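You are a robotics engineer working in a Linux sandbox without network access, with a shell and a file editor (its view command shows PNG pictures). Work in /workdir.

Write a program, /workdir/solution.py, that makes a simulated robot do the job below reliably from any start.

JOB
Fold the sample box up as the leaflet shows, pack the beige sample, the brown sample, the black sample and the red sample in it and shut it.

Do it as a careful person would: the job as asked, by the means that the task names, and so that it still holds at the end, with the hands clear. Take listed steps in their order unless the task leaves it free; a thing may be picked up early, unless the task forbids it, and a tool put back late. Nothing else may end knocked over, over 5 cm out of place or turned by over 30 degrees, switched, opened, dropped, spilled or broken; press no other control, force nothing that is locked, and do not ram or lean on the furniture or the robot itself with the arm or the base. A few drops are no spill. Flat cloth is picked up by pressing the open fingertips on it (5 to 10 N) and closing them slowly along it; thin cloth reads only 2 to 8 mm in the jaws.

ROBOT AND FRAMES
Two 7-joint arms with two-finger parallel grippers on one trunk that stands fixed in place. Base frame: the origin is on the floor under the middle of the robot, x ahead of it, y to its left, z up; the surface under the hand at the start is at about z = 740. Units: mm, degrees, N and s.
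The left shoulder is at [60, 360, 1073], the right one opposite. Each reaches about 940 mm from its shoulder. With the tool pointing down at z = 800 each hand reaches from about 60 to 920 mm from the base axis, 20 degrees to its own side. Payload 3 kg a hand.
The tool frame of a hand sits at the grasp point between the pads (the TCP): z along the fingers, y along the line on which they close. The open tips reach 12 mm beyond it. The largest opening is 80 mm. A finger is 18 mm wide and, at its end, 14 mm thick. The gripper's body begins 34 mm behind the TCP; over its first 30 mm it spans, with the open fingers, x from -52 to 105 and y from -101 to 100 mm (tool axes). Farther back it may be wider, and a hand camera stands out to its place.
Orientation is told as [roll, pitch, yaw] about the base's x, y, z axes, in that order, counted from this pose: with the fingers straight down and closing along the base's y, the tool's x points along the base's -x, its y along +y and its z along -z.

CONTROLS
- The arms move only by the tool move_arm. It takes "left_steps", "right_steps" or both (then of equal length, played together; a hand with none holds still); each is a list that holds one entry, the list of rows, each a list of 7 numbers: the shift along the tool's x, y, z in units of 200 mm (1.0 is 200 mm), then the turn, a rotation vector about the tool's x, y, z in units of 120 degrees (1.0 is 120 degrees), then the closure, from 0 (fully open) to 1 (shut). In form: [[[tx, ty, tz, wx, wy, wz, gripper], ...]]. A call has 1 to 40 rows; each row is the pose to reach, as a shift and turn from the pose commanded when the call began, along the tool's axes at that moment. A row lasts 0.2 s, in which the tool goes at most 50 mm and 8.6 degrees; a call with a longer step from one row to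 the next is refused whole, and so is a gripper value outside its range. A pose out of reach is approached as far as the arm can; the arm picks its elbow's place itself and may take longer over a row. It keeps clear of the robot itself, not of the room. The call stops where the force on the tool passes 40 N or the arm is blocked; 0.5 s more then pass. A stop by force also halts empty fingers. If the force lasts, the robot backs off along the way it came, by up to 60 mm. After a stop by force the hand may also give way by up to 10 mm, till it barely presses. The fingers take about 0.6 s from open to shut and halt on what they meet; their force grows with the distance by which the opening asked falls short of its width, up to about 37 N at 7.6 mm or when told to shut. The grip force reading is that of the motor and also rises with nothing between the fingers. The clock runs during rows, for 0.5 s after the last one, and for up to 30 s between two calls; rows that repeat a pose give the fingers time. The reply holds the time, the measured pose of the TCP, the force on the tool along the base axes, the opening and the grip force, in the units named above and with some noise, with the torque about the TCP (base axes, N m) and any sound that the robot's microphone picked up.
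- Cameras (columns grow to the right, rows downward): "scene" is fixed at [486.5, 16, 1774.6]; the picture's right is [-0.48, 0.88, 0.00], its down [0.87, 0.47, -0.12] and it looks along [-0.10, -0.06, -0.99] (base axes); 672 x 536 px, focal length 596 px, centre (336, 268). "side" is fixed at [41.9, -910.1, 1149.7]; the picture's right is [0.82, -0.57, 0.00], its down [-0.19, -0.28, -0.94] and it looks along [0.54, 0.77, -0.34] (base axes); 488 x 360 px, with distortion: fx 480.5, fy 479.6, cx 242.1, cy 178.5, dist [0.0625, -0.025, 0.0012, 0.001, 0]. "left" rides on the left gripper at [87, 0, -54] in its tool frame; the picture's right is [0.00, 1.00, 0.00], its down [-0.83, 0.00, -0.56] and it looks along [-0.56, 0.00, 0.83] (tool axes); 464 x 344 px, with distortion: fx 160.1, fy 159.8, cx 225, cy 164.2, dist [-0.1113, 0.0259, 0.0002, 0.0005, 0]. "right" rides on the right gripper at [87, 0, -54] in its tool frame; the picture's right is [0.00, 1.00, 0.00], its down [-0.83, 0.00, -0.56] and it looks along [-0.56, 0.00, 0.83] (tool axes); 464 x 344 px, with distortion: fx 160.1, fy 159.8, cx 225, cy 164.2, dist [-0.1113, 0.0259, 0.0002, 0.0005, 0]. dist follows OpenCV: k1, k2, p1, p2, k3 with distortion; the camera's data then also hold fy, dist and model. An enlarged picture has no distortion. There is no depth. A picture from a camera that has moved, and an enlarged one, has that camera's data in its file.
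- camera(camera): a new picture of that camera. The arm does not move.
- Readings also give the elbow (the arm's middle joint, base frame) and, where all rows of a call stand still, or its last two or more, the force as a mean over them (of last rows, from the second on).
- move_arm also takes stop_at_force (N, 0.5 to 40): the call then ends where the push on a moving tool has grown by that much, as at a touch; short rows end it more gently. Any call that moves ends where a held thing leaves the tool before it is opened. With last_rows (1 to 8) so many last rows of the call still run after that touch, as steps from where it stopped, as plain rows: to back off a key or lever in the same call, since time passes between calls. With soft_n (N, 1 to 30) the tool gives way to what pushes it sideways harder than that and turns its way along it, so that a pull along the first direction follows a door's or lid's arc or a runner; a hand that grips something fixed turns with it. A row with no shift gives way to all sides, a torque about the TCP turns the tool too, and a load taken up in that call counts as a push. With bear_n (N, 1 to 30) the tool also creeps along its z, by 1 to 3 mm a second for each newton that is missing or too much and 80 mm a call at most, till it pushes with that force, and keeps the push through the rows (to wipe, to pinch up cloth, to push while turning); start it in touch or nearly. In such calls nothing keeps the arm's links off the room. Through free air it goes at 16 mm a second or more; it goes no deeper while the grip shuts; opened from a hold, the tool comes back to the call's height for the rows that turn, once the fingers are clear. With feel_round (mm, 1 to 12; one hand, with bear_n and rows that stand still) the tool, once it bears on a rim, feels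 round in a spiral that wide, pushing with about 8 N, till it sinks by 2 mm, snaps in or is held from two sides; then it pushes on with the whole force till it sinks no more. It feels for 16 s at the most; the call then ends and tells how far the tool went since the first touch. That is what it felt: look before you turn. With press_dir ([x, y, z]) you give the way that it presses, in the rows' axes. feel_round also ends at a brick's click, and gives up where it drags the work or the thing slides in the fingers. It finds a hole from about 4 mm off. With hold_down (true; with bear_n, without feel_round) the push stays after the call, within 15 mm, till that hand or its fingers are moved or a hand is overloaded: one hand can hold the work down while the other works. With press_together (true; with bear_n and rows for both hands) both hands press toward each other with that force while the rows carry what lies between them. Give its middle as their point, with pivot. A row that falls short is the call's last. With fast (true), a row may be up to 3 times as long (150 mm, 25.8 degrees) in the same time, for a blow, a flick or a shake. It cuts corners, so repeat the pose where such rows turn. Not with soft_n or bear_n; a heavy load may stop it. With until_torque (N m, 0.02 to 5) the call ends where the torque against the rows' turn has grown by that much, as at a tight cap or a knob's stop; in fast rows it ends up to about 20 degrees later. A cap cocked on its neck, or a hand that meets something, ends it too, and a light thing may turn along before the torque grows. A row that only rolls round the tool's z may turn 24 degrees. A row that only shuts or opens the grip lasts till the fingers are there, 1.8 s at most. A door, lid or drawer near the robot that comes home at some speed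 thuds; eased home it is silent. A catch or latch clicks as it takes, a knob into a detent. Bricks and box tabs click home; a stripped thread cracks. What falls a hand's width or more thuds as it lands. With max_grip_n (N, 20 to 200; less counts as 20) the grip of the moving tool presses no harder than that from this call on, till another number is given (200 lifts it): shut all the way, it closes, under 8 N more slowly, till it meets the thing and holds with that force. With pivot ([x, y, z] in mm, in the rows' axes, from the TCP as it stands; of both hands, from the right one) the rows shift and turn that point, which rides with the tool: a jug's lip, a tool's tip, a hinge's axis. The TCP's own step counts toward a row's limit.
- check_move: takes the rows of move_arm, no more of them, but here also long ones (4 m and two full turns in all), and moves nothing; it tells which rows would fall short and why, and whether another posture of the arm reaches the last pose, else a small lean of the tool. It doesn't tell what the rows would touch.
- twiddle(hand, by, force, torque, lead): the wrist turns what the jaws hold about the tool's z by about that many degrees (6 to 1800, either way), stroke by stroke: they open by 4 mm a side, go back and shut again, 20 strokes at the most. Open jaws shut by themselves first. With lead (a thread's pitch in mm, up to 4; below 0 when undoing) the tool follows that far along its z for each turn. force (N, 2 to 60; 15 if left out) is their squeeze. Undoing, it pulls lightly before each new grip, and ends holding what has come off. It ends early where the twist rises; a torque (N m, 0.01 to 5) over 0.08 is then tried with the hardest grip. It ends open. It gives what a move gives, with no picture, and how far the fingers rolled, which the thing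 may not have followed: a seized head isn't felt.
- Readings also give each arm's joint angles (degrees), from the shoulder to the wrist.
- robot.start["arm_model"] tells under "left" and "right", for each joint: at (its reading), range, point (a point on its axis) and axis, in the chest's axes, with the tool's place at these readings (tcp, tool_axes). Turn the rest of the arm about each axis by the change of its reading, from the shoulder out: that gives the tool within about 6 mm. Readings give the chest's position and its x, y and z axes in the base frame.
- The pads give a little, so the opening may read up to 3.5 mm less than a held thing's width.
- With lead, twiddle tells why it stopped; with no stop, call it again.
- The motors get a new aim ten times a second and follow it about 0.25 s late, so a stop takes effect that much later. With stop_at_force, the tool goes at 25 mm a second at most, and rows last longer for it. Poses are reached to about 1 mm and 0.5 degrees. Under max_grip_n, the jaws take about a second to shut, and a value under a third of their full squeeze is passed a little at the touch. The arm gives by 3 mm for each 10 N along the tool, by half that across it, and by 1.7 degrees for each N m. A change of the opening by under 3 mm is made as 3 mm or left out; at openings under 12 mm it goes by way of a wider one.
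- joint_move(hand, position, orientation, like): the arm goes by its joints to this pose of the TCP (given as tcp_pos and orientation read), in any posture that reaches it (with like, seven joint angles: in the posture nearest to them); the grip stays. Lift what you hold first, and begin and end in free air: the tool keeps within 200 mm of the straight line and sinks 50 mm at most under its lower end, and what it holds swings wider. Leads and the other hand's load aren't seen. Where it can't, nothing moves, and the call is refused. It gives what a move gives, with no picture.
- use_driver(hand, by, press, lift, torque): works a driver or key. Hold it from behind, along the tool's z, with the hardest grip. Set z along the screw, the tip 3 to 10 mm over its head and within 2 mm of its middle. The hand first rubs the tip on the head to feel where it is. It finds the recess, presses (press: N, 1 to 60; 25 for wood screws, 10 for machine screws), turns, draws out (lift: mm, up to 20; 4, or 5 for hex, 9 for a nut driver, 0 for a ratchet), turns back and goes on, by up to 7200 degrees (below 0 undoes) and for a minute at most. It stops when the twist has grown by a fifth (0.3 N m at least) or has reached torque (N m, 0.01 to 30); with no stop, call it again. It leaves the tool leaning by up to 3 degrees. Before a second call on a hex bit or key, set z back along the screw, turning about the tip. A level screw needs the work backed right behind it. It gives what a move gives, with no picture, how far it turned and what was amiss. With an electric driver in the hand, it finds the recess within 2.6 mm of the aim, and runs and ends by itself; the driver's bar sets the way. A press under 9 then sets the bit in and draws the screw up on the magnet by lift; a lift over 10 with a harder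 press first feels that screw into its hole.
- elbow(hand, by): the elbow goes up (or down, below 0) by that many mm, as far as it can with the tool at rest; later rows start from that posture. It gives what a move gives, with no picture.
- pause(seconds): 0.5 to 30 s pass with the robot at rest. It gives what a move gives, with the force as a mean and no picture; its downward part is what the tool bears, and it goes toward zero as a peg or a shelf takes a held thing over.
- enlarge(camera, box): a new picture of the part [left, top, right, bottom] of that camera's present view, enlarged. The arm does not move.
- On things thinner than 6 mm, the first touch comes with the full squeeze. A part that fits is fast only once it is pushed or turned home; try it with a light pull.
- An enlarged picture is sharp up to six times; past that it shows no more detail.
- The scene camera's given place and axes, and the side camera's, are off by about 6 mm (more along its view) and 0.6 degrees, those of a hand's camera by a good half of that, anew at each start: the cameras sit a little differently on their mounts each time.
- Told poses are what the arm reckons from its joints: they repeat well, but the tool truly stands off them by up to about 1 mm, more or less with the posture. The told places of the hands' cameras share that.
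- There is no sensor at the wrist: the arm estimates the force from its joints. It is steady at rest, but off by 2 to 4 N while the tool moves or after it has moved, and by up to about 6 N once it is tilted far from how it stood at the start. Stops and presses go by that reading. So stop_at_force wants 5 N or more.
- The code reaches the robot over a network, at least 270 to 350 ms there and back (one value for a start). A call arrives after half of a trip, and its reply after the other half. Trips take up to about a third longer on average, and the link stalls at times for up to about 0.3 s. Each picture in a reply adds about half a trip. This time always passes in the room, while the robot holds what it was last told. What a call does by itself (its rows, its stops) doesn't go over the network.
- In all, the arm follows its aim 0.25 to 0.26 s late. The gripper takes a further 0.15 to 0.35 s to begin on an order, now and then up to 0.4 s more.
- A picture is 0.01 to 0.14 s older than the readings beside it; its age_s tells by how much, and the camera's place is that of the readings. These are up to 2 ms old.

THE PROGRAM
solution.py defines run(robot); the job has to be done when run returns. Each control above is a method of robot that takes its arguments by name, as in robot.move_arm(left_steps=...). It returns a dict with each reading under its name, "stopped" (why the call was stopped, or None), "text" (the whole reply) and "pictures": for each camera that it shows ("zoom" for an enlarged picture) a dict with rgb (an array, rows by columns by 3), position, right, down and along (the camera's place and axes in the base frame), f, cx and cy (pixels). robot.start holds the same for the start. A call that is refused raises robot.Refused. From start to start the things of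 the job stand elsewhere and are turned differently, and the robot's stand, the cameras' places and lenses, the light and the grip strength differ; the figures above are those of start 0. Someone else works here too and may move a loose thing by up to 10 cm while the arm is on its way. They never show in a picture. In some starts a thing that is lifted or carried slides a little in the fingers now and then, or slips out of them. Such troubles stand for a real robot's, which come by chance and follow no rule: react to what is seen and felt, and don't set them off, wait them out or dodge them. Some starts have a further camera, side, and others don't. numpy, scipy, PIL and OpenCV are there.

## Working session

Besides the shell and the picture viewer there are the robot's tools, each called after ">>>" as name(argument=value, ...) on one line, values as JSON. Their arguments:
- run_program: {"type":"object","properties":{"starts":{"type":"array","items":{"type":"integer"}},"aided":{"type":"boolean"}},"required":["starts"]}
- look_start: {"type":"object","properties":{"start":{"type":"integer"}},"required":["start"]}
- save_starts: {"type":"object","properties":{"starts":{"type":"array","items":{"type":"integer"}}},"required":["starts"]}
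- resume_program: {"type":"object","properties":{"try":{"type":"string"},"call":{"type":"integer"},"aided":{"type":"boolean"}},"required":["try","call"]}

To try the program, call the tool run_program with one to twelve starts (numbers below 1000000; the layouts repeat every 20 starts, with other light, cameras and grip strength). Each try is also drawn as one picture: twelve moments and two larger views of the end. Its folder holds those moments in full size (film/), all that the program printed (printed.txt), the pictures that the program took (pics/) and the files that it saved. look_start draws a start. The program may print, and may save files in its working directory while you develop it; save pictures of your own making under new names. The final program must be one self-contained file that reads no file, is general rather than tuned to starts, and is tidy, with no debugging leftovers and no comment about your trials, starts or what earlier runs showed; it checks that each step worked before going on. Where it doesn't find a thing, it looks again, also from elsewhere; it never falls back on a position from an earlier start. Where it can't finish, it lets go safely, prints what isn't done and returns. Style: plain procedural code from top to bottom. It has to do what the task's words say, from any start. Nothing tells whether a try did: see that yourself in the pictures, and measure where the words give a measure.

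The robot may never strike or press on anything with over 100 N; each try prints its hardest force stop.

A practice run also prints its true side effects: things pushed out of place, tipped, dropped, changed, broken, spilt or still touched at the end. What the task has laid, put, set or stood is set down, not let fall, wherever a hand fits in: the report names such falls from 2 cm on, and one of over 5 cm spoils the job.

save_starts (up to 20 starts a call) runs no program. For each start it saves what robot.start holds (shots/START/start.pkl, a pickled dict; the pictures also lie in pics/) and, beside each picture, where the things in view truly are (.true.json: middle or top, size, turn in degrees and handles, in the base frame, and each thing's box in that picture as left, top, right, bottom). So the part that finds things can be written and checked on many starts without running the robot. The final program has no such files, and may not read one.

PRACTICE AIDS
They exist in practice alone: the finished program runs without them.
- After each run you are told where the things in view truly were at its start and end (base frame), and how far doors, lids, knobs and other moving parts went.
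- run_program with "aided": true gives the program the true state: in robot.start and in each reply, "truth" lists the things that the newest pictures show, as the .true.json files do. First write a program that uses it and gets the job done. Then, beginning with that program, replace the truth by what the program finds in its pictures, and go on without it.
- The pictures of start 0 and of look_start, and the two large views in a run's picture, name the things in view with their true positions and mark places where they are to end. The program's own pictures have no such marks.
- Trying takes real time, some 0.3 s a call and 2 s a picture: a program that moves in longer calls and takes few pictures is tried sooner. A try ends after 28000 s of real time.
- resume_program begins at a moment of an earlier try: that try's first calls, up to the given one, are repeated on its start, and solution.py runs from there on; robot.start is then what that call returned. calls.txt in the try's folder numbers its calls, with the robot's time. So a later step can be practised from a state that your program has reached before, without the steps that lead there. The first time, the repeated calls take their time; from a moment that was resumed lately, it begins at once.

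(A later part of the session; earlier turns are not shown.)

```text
truly, parts that move: sample box left side turns from 90 (shut) to 0 (open) degrees: 0 at the start, 0 to 149.2 on the way, 89.5 at the end; sample box left front ear turns from 90 (shut) to 0 (open) degrees: -0 at the start, -38.5 to 157.4 on the way, 89.6 at the end; sample box left back ear turns from 90 (shut) to 0 (open) degrees: 0 at the start, -38.5 to 157.4 on the way, 89.4 at the end; sample box front wall turns from 90 (shut) to 0 (open) degrees: -0 at the start, -0 to 90.7 on the way, 89.4 at the end; sample box wall top turns from 90 (shut) to 0 (open) degrees: -0 at the start, -0.4 to 98.1 on the way, 86.8 at the end; sample box inner wall turns from 90 (shut) to 0 (open) degrees: 0 at the start, 0 to 105.2 on the way, 92.3 at the end; sample box back wall turns from 90 (shut) to 0 (open) degrees: -0 at the start, -0 to 90.6 on the way, 87.2 at the end; sample box left lid wing turns from 90 (shut) to 0 (open) degrees: 0 at the start, 0 to 154.9 on the way, 91.4 at the end
The box is folded, packed and shut.

start 208: the program ran to its end; ended at 977 s after 453 calls; force stops 2, the hardest at 40 N; side effects: none; picture: runs/077_start208/film.png
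truly, at the start (base frame, mm): sample box middle [550.0, -262.0, 741.0], turned -162.0 degrees; sample middle [358.0, 60.0, 749.0], turned -27.0 degrees; sample box inside top [551.0, -264.0, 743.0], turned -162.0 degrees; sample middle [400.0, 184.0, 749.0], turned 35.0 degrees; sample middle [514.0, 247.0, 749.0], turned 149.0 degrees; sample middle [602.0, 67.0, 749.0], turned 66.0 degrees; leaflet middle [805.0, -201.0, 873.0], turned -85.0 degrees; sample box left side middle [655.0, -229.0, 741.0], turned to 0.0 degrees (shut 90.0, open 0.0); sample box left back ear middle [687.0, -329.0, 741.0], turned to 0.0 degrees (shut 90.0, open 0.0); sample box left front ear middle [623.0, -127.0, 741.0], turned to -0.0 degrees (shut 90.0, open 0.0); sample box back wall middle [582.0, -363.0, 741.0], turned to -0.0 degrees (shut 90.0, open 0.0); sample box front wall middle [518.0, -162.0, 741.0], turned to -0.0 degrees (shut 90.0, open 0.0); sample box wall top middle [510.0, -136.0, 741.0], turned to -0.0 degrees (shut 90.0, open 0.0); sample box left lid wing middle [709.0, -430.0, 741.0], turned to 0.0 degrees (shut 90.0, open 0.0); sample box inner wall middle [502.0, -111.0, 741.0], turned to 0.0 degrees (shut 90.0, open 0.0); sample box right side middle [445.0, -296.0, 741.0], turned to 0.0 degrees (shut 90.0, open 0.0)
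truly, at the end (base frame, mm): sample box middle [449.0, -14.0, 741.0], turned -178.0 degrees; sample middle [396.0, -7.0, 752.0], turned 93.0 degrees; sample box inside top [449.0, -16.0, 743.0], turned -178.0 degrees; sample middle [450.0, -5.0, 752.0], turned 92.0 degrees; sample middle [502.0, -3.0, 752.0], turned -88.0 degrees; sample middle [452.0, -67.0, 752.0], turned 3.0 degrees; sample box wall top middle [446.0, 64.0, 789.0], turned to 85.9 degrees (shut 90.0, open 0.0); sample box front wall middle [446.0, 67.0, 765.0], turned to 89.4 degrees (shut 90.0, open 0.0); sample box left front ear middle [503.0, 66.0, 765.0], turned to 89.6 degrees (shut 90.0, open 0.0); sample box inner wall middle [446.0, 60.0, 766.0], turned to 93.2 degrees (shut 90.0, open 0.0); sample box lid flap middle [446.0, 56.0, 770.0], turned to 87.1 degrees (shut 90.0, open 0.0); sample box right front ear middle [389.0, 62.0, 765.0], turned to 89.6 degrees (shut 90.0, open 0.0); sample box lid middle [449.0, -22.0, 789.0], turned to 92.4 degrees (shut 90.0, open 0.0); sample box back wall middle [452.0, -97.0, 765.0], turned to 87.3 degrees (shut 90.0, open 0.0); sample box left lid wing middle [531.0, -15.0, 771.0], turned to 91.7 degrees (shut 90.0, open 0.0); sample box left side middle [536.0, -11.0, 765.0], turned to 89.7 degrees (shut 90.0, open 0.0)
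truly, parts that move: sample box left side turns from 90 (shut) to 0 (open) degrees: 0 at the start, 0 to 152 on the way, 89.7 at the end; sample box left back ear turns from 90 (shut) to 0 (open) degrees: 0 at the start, -49.1 to 156.9 on the way, 89.4 at the end; sample box left front ear turns from 90 (shut) to 0 (open) degrees: -0 at the start, -49.2 to 156.1 on the way, 89.6 at the end; sample box back wall turns from 90 (shut) to 0 (open) degrees: -0 at the start, -0 to 90.6 on the way, 87.3 at the end; sample box front wall turns from 90 (shut) to 0 (open) degrees: -0 at the start, -0 to 90.7 on the way, 89.4 at the end; sample box wall top turns from 90 (shut) to 0 (open) degrees: -0 at the start, -0.5 to 98 on the way, 85.9 at the end; sample box left lid wing turns from 90 (shut) to 0 (open) degrees: 0 at the start, 0 to 155.5 on the way, 91.7 at the end; sample box inner wall turns from 90 (shut) to 0 (open) degrees: 0 at the start, 0 to 109 on the way, 93.2 at the end
fold a side up: the finger missed the panel
The box is folded, packed and shut.

start 210: the program ran to its end; ended at 928 s after 442 calls; force stops 5, the hardest at 40 N; side effects: none; picture: runs/077_start210/film.png
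truly, at the start (base frame, mm): sample box middle [433.0, -218.0, 741.0], turned 162.0 degrees; sample middle [584.0, 112.0, 749.0], turned -11.0 degrees; sample box inside top [432.0, -220.0, 743.0], turned 162.0 degrees; sample middle [447.0, 320.0, 749.0], turned -104.0 degrees; sample middle [462.0, 149.0, 749.0], turned -7.0 degrees; sample middle [339.0, 40.0, 749.0], turned -68.0 degrees; leaflet middle [815.0, -184.0, 873.0], turned -82.0 degrees; sample box left front ear middle [570.0, -149.0, 741.0], turned to -0.0 degrees (shut 90.0, open 0.0); sample box left side middle [538.0, -252.0, 741.0], turned to 0.0 degrees (shut 90.0, open 0.0); sample box front wall middle [465.0, -118.0, 741.0], turned to -0.0 degrees (shut 90.0, open 0.0); sample box left back ear middle [505.0, -351.0, 741.0], turned to 0.0 degrees (shut 90.0, open 0.0); sample box wall top middle [473.0, -92.0, 741.0], turned to -0.0 degrees (shut 90.0, open 0.0); sample box inner wall middle [481.0, -67.0, 741.0], turned to 0.0 degrees (shut 90.0, open 0.0); sample box back wall middle [400.0, -318.0, 741.0], turned to -0.0 degrees (shut 90.0, open 0.0); sample box left lid wing middle [464.0, -447.0, 741.0], turned to 0.0 degrees (shut 90.0, open 0.0); sample box right front ear middle [361.0, -82.0, 741.0], turned to -0.0 degrees (shut 90.0, open 0.0)
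truly, at the end (base frame, mm): sample box middle [452.0, -15.0, 741.0], turned 180.0 degrees; sample middle [399.0, -4.0, 752.0], turned 90.0 degrees; sample box inside top [452.0, -17.0, 743.0], turned 180.0 degrees; sample middle [452.0, -5.0, 752.0], turned -90.0 degrees; sample middle [505.0, -7.0, 752.0], turned 89.0 degrees; sample middle [451.0, -67.0, 752.0], turned 177.0 degrees; sample box wall top middle [452.0, 63.0, 789.0], turned to 87.5 degrees (shut 90.0, open 0.0); sample box front wall middle [453.0, 67.0, 765.0], turned to 89.4 degrees (shut 90.0, open 0.0); sample box left front ear middle [510.0, 63.0, 765.0], turned to 89.6 degrees (shut 90.0, open 0.0); sample box inner wall middle [452.0, 60.0, 766.0], turned to 91.6 degrees (shut 90.0, open 0.0); sample box lid flap middle [452.0, 55.0, 767.0], turned to 86.0 degrees (shut 90.0, open 0.0); sample box right front ear middle [395.0, 64.0, 765.0], turned to 89.6 degrees (shut 90.0, open 0.0); sample box back wall middle [451.0, -98.0, 765.0], turned to 87.4 degrees (shut 90.0, open 0.0); sample box lid middle [452.0, -22.0, 787.0], turned to 93.6 degrees (shut 90.0, open 0.0); sample box left back ear middle [511.0, -94.0, 765.0], turned to 89.4 degrees (shut 90.0, open 0.0); sample box right back ear middle [391.0, -93.0, 765.0], turned to 89.4 degrees (shut 90.0, open 0.0)
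truly, parts that move: sample box left front ear turns from 90 (shut) to 0 (open) degrees: -0 at the start, -49.3 to 154.6 on the way, 89.6 at the end; sample box left side turns from 90 (shut) to 0 (open) degrees: 0 at the start, 0 to 152 on the way, 89.6 at the end; sample box front wall turns from 90 (shut) to 0 (open) degrees: -0 at the start, -0 to 90.8 on the way, 89.4 at the end; sample box left back ear turns from 90 (shut) to 0 (open) degrees: 0 at the start, -49.3 to 160.7 on the way, 89.4 at the end; sample box wall top turns from 90 (shut) to 0 (open) degrees: -0 at the start, -0.5 to 98 on the way, 87.5 at the end; sample box inner wall turns from 90 (shut) to 0 (open) degrees: 0 at the start, 0 to 109.7 on the way, 91.6 at the end; sample box back wall turns from 90 (shut) to 0 (open) degrees: -0 at the start, -0 to 90.6 on the way, 87.4 at the end; sample box left lid wing turns from 90 (shut) to 0 (open) degrees: 0 at the start, 0 to 152.3 on the way, 89.7 at the end
pack the red sample: the sample slipped out of the fingers
The box is folded, packed and shut.

start 211: the program ran to its end; ended at 861 s after 410 calls; force stops 0; side effects: none; picture: runs/077_start211/film.png
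truly, at the start (base frame, mm): sample box middle [454.0, -85.0, 741.0], turned -178.0 degrees; sample middle [551.0, 307.0, 749.0], turned 173.0 degrees; sample box inside top [454.0, -87.0, 743.0], turned -178.0 degrees; sample middle [514.0, 168.0, 749.0], turned -95.0 degrees; sample middle [594.0, 212.0, 749.0], turned -107.0 degrees; sample middle [687.0, 142.0, 749.0], turned -83.0 degrees; sample box left back ear middle [567.0, -186.0, 741.0], turned to 0.0 degrees (shut 90.0, open 0.0); sample box left side middle [564.0, -82.0, 741.0], turned to 0.0 degrees (shut 90.0, open 0.0); sample box back wall middle [457.0, -190.0, 741.0], turned to -0.0 degrees (shut 90.0, open 0.0); sample box left lid wing middle [560.0, -290.0, 741.0], turned to 0.0 degrees (shut 90.0, open 0.0); leaflet middle [809.0, -133.0, 873.0], turned -83.0 degrees; sample box lid middle [460.0, -290.0, 741.0], turned to 0.0 degrees (shut 90.0, open 0.0); sample box left front ear middle [560.0, 26.0, 741.0], turned to -0.0 degrees (shut 90.0, open 0.0); sample box right back ear middle [347.0, -193.0, 741.0], turned to 0.0 degrees (shut 90.0, open 0.0); sample box lid flap middle [463.0, -386.0, 741.0], turned to 0.0 degrees (shut 90.0, open 0.0); sample box front wall middle [450.0, 20.0, 741.0], turned to -0.0 degrees (shut 90.0, open 0.0)
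truly, at the end (base frame, mm): sample box middle [458.0, -10.0, 741.0], turned -180.0 degrees; sample middle [405.0, -2.0, 752.0], turned -91.0 degrees; sample box inside top [458.0, -12.0, 743.0], turned -180.0 degrees; sample middle [459.0, -2.0, 752.0], turned -92.0 degrees; sample middle [511.0, -1.0, 752.0], turned -91.0 degrees; sample middle [457.0, -63.0, 752.0], turned 179.0 degrees; sample box wall top middle [458.0, 68.0, 789.0], turned to 83.2 degrees (shut 90.0, open 0.0); sample box front wall middle [458.0, 71.0, 765.0], turned to 89.4 degrees (shut 90.0, open 0.0); sample box lid flap middle [458.0, 60.0, 772.0], turned to 87.6 degrees (shut 90.0, open 0.0); sample box inner wall middle [458.0, 64.0, 766.0], turned to 95.9 degrees (shut 90.0, open 0.0); sample box left front ear middle [516.0, 68.0, 765.0], turned to 89.6 degrees (shut 90.0, open 0.0); sample box right front ear middle [401.0, 68.0, 765.0], turned to 89.6 degrees (shut 90.0, open 0.0); sample box lid middle [458.0, -18.0, 790.0], turned to 91.9 degrees (shut 90.0, open 0.0); sample box back wall middle [458.0, -93.0, 765.0], turned to 87.2 degrees (shut 90.0, open 0.0); sample box left lid wing middle [540.0, -14.0, 772.0], turned to 90.3 degrees (shut 90.0, open 0.0); sample box left back ear middle [518.0, -89.0, 765.0], turned to 89.4 degrees (shut 90.0, open 0.0)
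truly, parts that move: sample box left back ear turns from 90 (shut) to 0 (open) degrees: 0 at the start, -36.8 to 156.6 on the way, 89.4 at the end; sample box left side turns from 90 (shut) to 0 (open) degrees: 0 at the start, 0 to 148.8 on the way, 89.5 at the end; sample box back wall turns from 90 (shut) to 0 (open) degrees: -0 at the start, -0 to 90.6 on the way, 87.2 at the end; sample box left lid wing turns from 90 (shut) to 0 (open) degrees: 0 at the start, 0 to 153.4 on the way, 90.3 at the end; sample box lid turns from 90 (shut) to 0 (open) degrees: 0 at the start, -0.7 to 92.5 on the way, 91.9 at the end; sample box left front ear turns from 90 (shut) to 0 (open) degrees: -0 at the start, -36.9 to 154.4 on the way, 89.6 at the end; sample box right back ear turns from 90 (shut) to 0 (open) degrees: 0 at the start, -50.7 to 155.8 on the way, 89.4 at the end; sample box lid flap turns from 90 (shut) to 0 (open) degrees: 0 at the start, 0 to 132.5 on the way, 87.6 at the end
The box is folded, packed and shut.

start 214: the program ran to its end; ended at 919 s after 422 calls; force stops 0; side effects: none; picture: runs/077_start214/film.png
truly, at the start (base frame, mm): sample box middle [477.0, -167.0, 741.0], turned -172.0 degrees; sample middle [431.0, 154.0, 749.0], turned 164.0 degrees; sample box inside top [478.0, -169.0, 743.0], turned -172.0 degrees; sample middle [498.0, 349.0, 749.0], turned 42.0 degrees; sample middle [571.0, 117.0, 749.0], turned 178.0 degrees; sample middle [577.0, 233.0, 749.0], turned 134.0 degrees; sample box left back ear middle [600.0, -256.0, 741.0], turned to 0.0 degrees (shut 90.0, open 0.0); sample box back wall middle [491.0, -271.0, 741.0], turned to -0.0 degrees (shut 90.0, open 0.0); sample box left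 side middle [586.0, -152.0, 741.0], turned to 0.0 degrees (shut 90.0, open 0.0); sample box left lid wing middle [604.0, -360.0, 741.0], turned to 0.0 degrees (shut 90.0, open 0.0); sample box lid middle [505.0, -370.0, 741.0], turned to 0.0 degrees (shut 90.0, open 0.0); sample box inner wall middle [456.0, -10.0, 741.0], turned to 0.0 degrees (shut 90.0, open 0.0); sample box right back ear middle [382.0, -285.0, 741.0], turned to 0.0 degrees (shut 90.0, open 0.0); sample box left front ear middle [572.0, -46.0, 741.0], turned to -0.0 degrees (shut 90.0, open 0.0); sample box wall top middle [460.0, -36.0, 741.0], turned to -0.0 degrees (shut 90.0, open 0.0); sample box front wall middle [463.0, -63.0, 741.0], turned to -0.0 degrees (shut 90.0, open 0.0)
truly, at the end (base frame, mm): sample box middle [464.0, -9.0, 741.0], turned -180.0 degrees; sample middle [411.0, -2.0, 752.0], turned -90.0 degrees; sample box inside top [464.0, -11.0, 743.0], turned -180.0 degrees; sample middle [464.0, -2.0, 752.0], turned 90.0 degrees; sample middle [516.0, -1.0, 752.0], turned -90.0 degrees; sample middle [464.0, -62.0, 752.0], turned -180.0 degrees; sample box wall top middle [464.0, 69.0, 789.0], turned to 88.5 degrees (shut 90.0, open 0.0); sample box front wall middle [464.0, 73.0, 765.0], turned to 89.4 degrees (shut 90.0, open 0.0); sample box inner wall middle [464.0, 65.0, 766.0], turned to 90.7 degrees (shut 90.0, open 0.0); sample box left front ear middle [521.0, 69.0, 765.0], turned to 89.6 degrees (shut 90.0, open 0.0); sample box lid flap middle [464.0, 61.0, 766.0], turned to 85.9 degrees (shut 90.0, open 0.0); sample box right front ear middle [406.0, 69.0, 765.0], turned to 89.6 degrees (shut 90.0, open 0.0); sample box lid middle [464.0, -16.0, 787.0], turned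 to 93.8 degrees (shut 90.0, open 0.0); sample box back wall middle [465.0, -92.0, 765.0], turned to 87.4 degrees (shut 90.0, open 0.0); sample box left side middle [551.0, -9.0, 765.0], turned to 89.6 degrees (shut 90.0, open 0.0); sample box left lid wing middle [546.0, -13.0, 769.0], turned to 91.1 degrees (shut 90.0, open 0.0)
truly, parts that move: sample box left back ear turns from 90 (shut) to 0 (open) degrees: 0 at the start, -50.8 to 155.5 on the way, 89.4 at the end; sample box back wall turns from 90 (shut) to 0 (open) degrees: -0 at the start, -0 to 90.6 on the way, 87.4 at the end; sample box left side turns from 90 (shut) to 0 (open) degrees: 0 at the start, 0 to 152.5 on the way, 89.6 at the end; sample box left lid wing turns from 90 (shut) to 0 (open) degrees: 0 at the start, 0 to 154.5 on the way, 91.1 at the end; sample box lid turns from 90 (shut) to 0 (open) degrees: 0 at the start, -0.8 to 93.8 on the way, 93.8 at the end; sample box inner wall turns from 90 (shut) to 0 (open) degrees: 0 at the start, 0 to 108.4 on the way, 90.7 at the end; sample box right back ear turns from 90 (shut) to 0 (open) degrees: 0 at the start, -50.5 to 157.1 on the way, 89.4 at the end; sample box left front ear turns from 90 (shut) to 0 (open) degrees: -0 at the start, -50.8 to 158.3 on the way, 89.6 at the end
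The box is folded, packed and shut.

start 219: the program ran to its end; ended at 628 s after 313 calls; force stops 3, the hardest at 46 N; side effects: none; picture: runs/077_start219/film.png
truly, at the start (base frame, mm): sample box middle [660.0, -255.0, 741.0], turned 173.0 degrees; sample middle [799.0, 25.0, 749.0], turned 10.0 degrees; sample box inside top [660.0, -257.0, 743.0], turned 173.0 degrees; sample middle [615.0, 87.0, 749.0], turned -107.0 degrees; sample middle [644.0, 246.0, 749.0], turned -47.0 degrees; sample middle [765.0, 253.0, 749.0], turned -84.0 degrees; sample box right side middle [551.0, -242.0, 741.0], turned to 0.0 degrees (shut 90.0, open 0.0); sample box right front ear middle [563.0, -135.0, 741.0], turned to -0.0 degrees (shut 90.0, open 0.0); sample box right back ear middle [539.0, -346.0, 741.0], turned to 0.0 degrees (shut 90.0, open 0.0); sample box front wall middle [672.0, -150.0, 741.0], turned to -0.0 degrees (shut 90.0, open 0.0); sample box wall top middle [675.0, -124.0, 741.0], turned to -0.0 degrees (shut 90.0, open 0.0); sample box inner wall middle [678.0, -97.0, 741.0], turned to 0.0 degrees (shut 90.0, open 0.0); sample box back wall middle [648.0, -359.0, 741.0], turned to -0.0 degrees (shut 90.0, open 0.0); sample box right lid wing middle [536.0, -450.0, 741.0], turned to 0.0 degrees (shut 90.0, open 0.0); sample box left side middle [769.0, -268.0, 741.0], turned to 0.0 degrees (shut 90.0, open 0.0); sample box left front ear middle [782.0, -161.0, 741.0], turned to -0.0 degrees (shut 90.0, open 0.0)
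truly, at the end (base frame, mm): sample box middle [645.0, -29.0, 741.0], turned 177.0 degrees; sample middle [710.0, 350.0, 749.0], turned 10.0 degrees; sample box inside top [645.0, -31.0, 743.0], turned 177.0 degrees; sample middle [579.0, 350.0, 749.0], turned -107.0 degrees; sample middle [642.0, 279.0, 749.0], turned -47.0 degrees; sample middle [771.0, 279.0, 749.0], turned -85.0 degrees; sample box lid flap middle [630.0, -330.0, 742.0], turned to 0.3 degrees (shut 90.0, open 0.0); sample box right lid wing middle [535.0, -232.0, 742.0], turned to 0.7 degrees (shut 90.0, open 0.0); sample box lid middle [635.0, -234.0, 742.0], turned to -0.0 degrees (shut 90.0, open 0.0); sample box left lid wing middle [735.0, -243.0, 742.0], turned to 0.9 degrees (shut 90.0, open 0.0); sample box right front ear middle [592.0, 52.0, 765.0], turned to 89.1 degrees (shut 90.0, open 0.0); sample box wall top middle [650.0, 55.0, 789.0], turned to 81.1 degrees (shut 90.0, open 0.0); sample box front wall middle [650.0, 55.0, 765.0], turned to 82.0 degrees (shut 90.0, open 0.0); sample box inner wall middle [648.0, 30.0, 782.0], turned to 37.3 degrees (shut 90.0, open 0.0); sample box back wall middle [640.0, -135.0, 742.0], turned to 0.0 degrees (shut 90.0, open 0.0); sample box left front ear middle [707.0, 46.0, 765.0], turned to 89.1 degrees (shut 90.0, open 0.0)
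truly, parts that move: sample box right side turns from 90 (shut) to 0 (open) degrees: 0 at the start, 0 to 147.2 on the way, 89.5 at the end; sample box right front ear turns from 90 (shut) to 0 (open) degrees: -0 at the start, -30.1 to 155.1 on the way, 89.1 at the end; sample box right back ear turns from 90 (shut) to 0 (open) degrees: 0 at the start, -30 to 159.6 on the way, 85.9 at the end; sample box front wall turns from 90 (shut) to 0 (open) degrees: -0 at the start, -0 to 107.2 on the way, 82 at the end; sample box wall top turns from 90 (shut) to 0 (open) degrees: -0 at the start, -0.5 to 149.1 on the way, 81.1 at the end; sample box inner wall turns from 90 (shut) to 0 (open) degrees: 0 at the start, 0 to 68.7 on the way, 37.3 at the end; sample box back wall turns from 90 (shut) to 0 (open) degrees: -0 at the start, -0 to 0.1 on the way, 0 at the end; sample box right lid wing turns from 90 (shut) to 0 (open) degrees: 0 at the start, 0 to 1 on the way, 0.7 at the end
lock the front wall: the front wall is 24 mm thick between the fingers
lock the front wall: the hand is blocked
lock the front wall: the front wall is 21 mm thick between the fingers
lock the front wall: the front wall is 21 mm thick between the fingers
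lock the front wall: the front wall is 21 mm thick between the fingers
Stopped: could not lock the front wall.  Not done: locking the front wall, raising the back wall, folding the wings and the flap, packing the samples, shutting the lid.

start 202: the program ran to its end; ended at 914 s after 425 calls; force stops 1, the hardest at 40 N; side effects: none; picture: runs/077_start202/film.png
truly, at the start (base frame, mm): sample box middle [542.0, -235.0, 741.0], turned 179.0 degrees; sample middle [728.0, 211.0, 749.0], turned 142.0 degrees; sample box inside top [542.0, -236.0, 743.0], turned 179.0 degrees; sample middle [499.0, 140.0, 749.0], turned -111.0 degrees; sample middle [535.0, 24.0, 749.0], turned 73.0 degrees; sample middle [801.0, 20.0, 749.0], turned -41.0 degrees; sample box right side middle [432.0, -233.0, 741.0], turned to -0.0 degrees (shut 90.0, open 0.0); sample box front wall middle [544.0, -129.0, 741.0], turned to -0.0 degrees (shut 90.0, open 0.0); sample box right front ear middle [434.0, -125.0, 741.0], turned to -0.0 degrees (shut 90.0, open 0.0); sample box back wall middle [540.0, -340.0, 741.0], turned to -0.0 degrees (shut 90.0, open 0.0); sample box wall top middle [544.0, -103.0, 741.0], turned to -0.0 degrees (shut 90.0, open 0.0); sample box right back ear middle [430.0, -337.0, 741.0], turned to 0.0 degrees (shut 90.0, open 0.0); sample box inner wall middle [545.0, -76.0, 741.0], turned to 0.0 degrees (shut 90.0, open 0.0); sample box left side middle [652.0, -237.0, 741.0], turned to 0.0 degrees (shut 90.0, open 0.0); sample box left front ear middle [654.0, -129.0, 741.0], turned to -0.0 degrees (shut 90.0, open 0.0); sample box left back ear middle [650.0, -341.0, 741.0], turned to 0.0 degrees (shut 90.0, open 0.0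)
truly, at the end (base frame, mm): sample box middle [548.0, -15.0, 741.0], turned 180.0 degrees; sample middle [496.0, -6.0, 752.0], turned -90.0 degrees; sample box inside top [548.0, -16.0, 743.0], turned 180.0 degrees; sample middle [548.0, -8.0, 752.0], turned -90.0 degrees; sample middle [600.0, -7.0, 752.0], turned 90.0 degrees; sample middle [548.0, -67.0, 752.0], turned 0.0 degrees; sample box wall top middle [548.0, 64.0, 789.0], turned to 85.9 degrees (shut 90.0, open 0.0); sample box front wall middle [548.0, 67.0, 765.0], turned to 89.4 degrees (shut 90.0, open 0.0); sample box inner wall middle [548.0, 60.0, 766.0], turned to 93.2 degrees (shut 90.0, open 0.0); sample box lid flap middle [548.0, 56.0, 771.0], turned to 87.3 degrees (shut 90.0, open 0.0); sample box right front ear middle [491.0, 64.0, 765.0], turned to 89.6 degrees (shut 90.0, open 0.0); sample box left front ear middle [606.0, 64.0, 765.0], turned to 89.6 degrees (shut 90.0, open 0.0); sample box lid middle [548.0, -22.0, 789.0], turned to 92.2 degrees (shut 90.0, open 0.0); sample box back wall middle [548.0, -97.0, 765.0], turned to 87.3 degrees (shut 90.0, open 0.0); sample box left back ear middle [608.0, -93.0, 765.0], turned to 89.4 degrees (shut 90.0, open 0.0); sample box right back ear middle [488.0, -93.0, 765.0], turned to 89.4 degrees (shut 90.0, open 0.0)
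truly, parts that move: sample box right side turns from 90 (shut) to 0 (open) degrees: -0 at the start, -0 to 152 on the way, 89.6 at the end; sample box front wall turns from 90 (shut) to 0 (open) degrees: -0 at the start, -0 to 90.6 on the way, 89.4 at the end; sample box right front ear turns from 90 (shut) to 0 (open) degrees: -0 at the start, -49.4 to 155.9 on the way, 89.6 at the end; sample box back wall turns from 90 (shut) to 0 (open) degrees: -0 at the start, -0 to 90.6 on the way, 87.3 at the end; sample box wall top turns from 90 (shut) to 0 (open) degrees: -0 at the start, -0.4 to 98.2 on the way, 85.9 at the end; sample box right back ear turns from 90 (shut) to 0 (open) degrees: 0 at the start, -49.4 to 154.8 on the way, 89.4 at the end; sample box inner wall turns from 90 (shut) to 0 (open) degrees: 0 at the start, 0 to 109.1 on the way, 93.2 at the end; sample box left side turns from 90 (shut) to 0 (open) degrees: 0 at the start, 0 to 146.5 on the way, 89.5 at the end
The box is folded, packed and shut.
```

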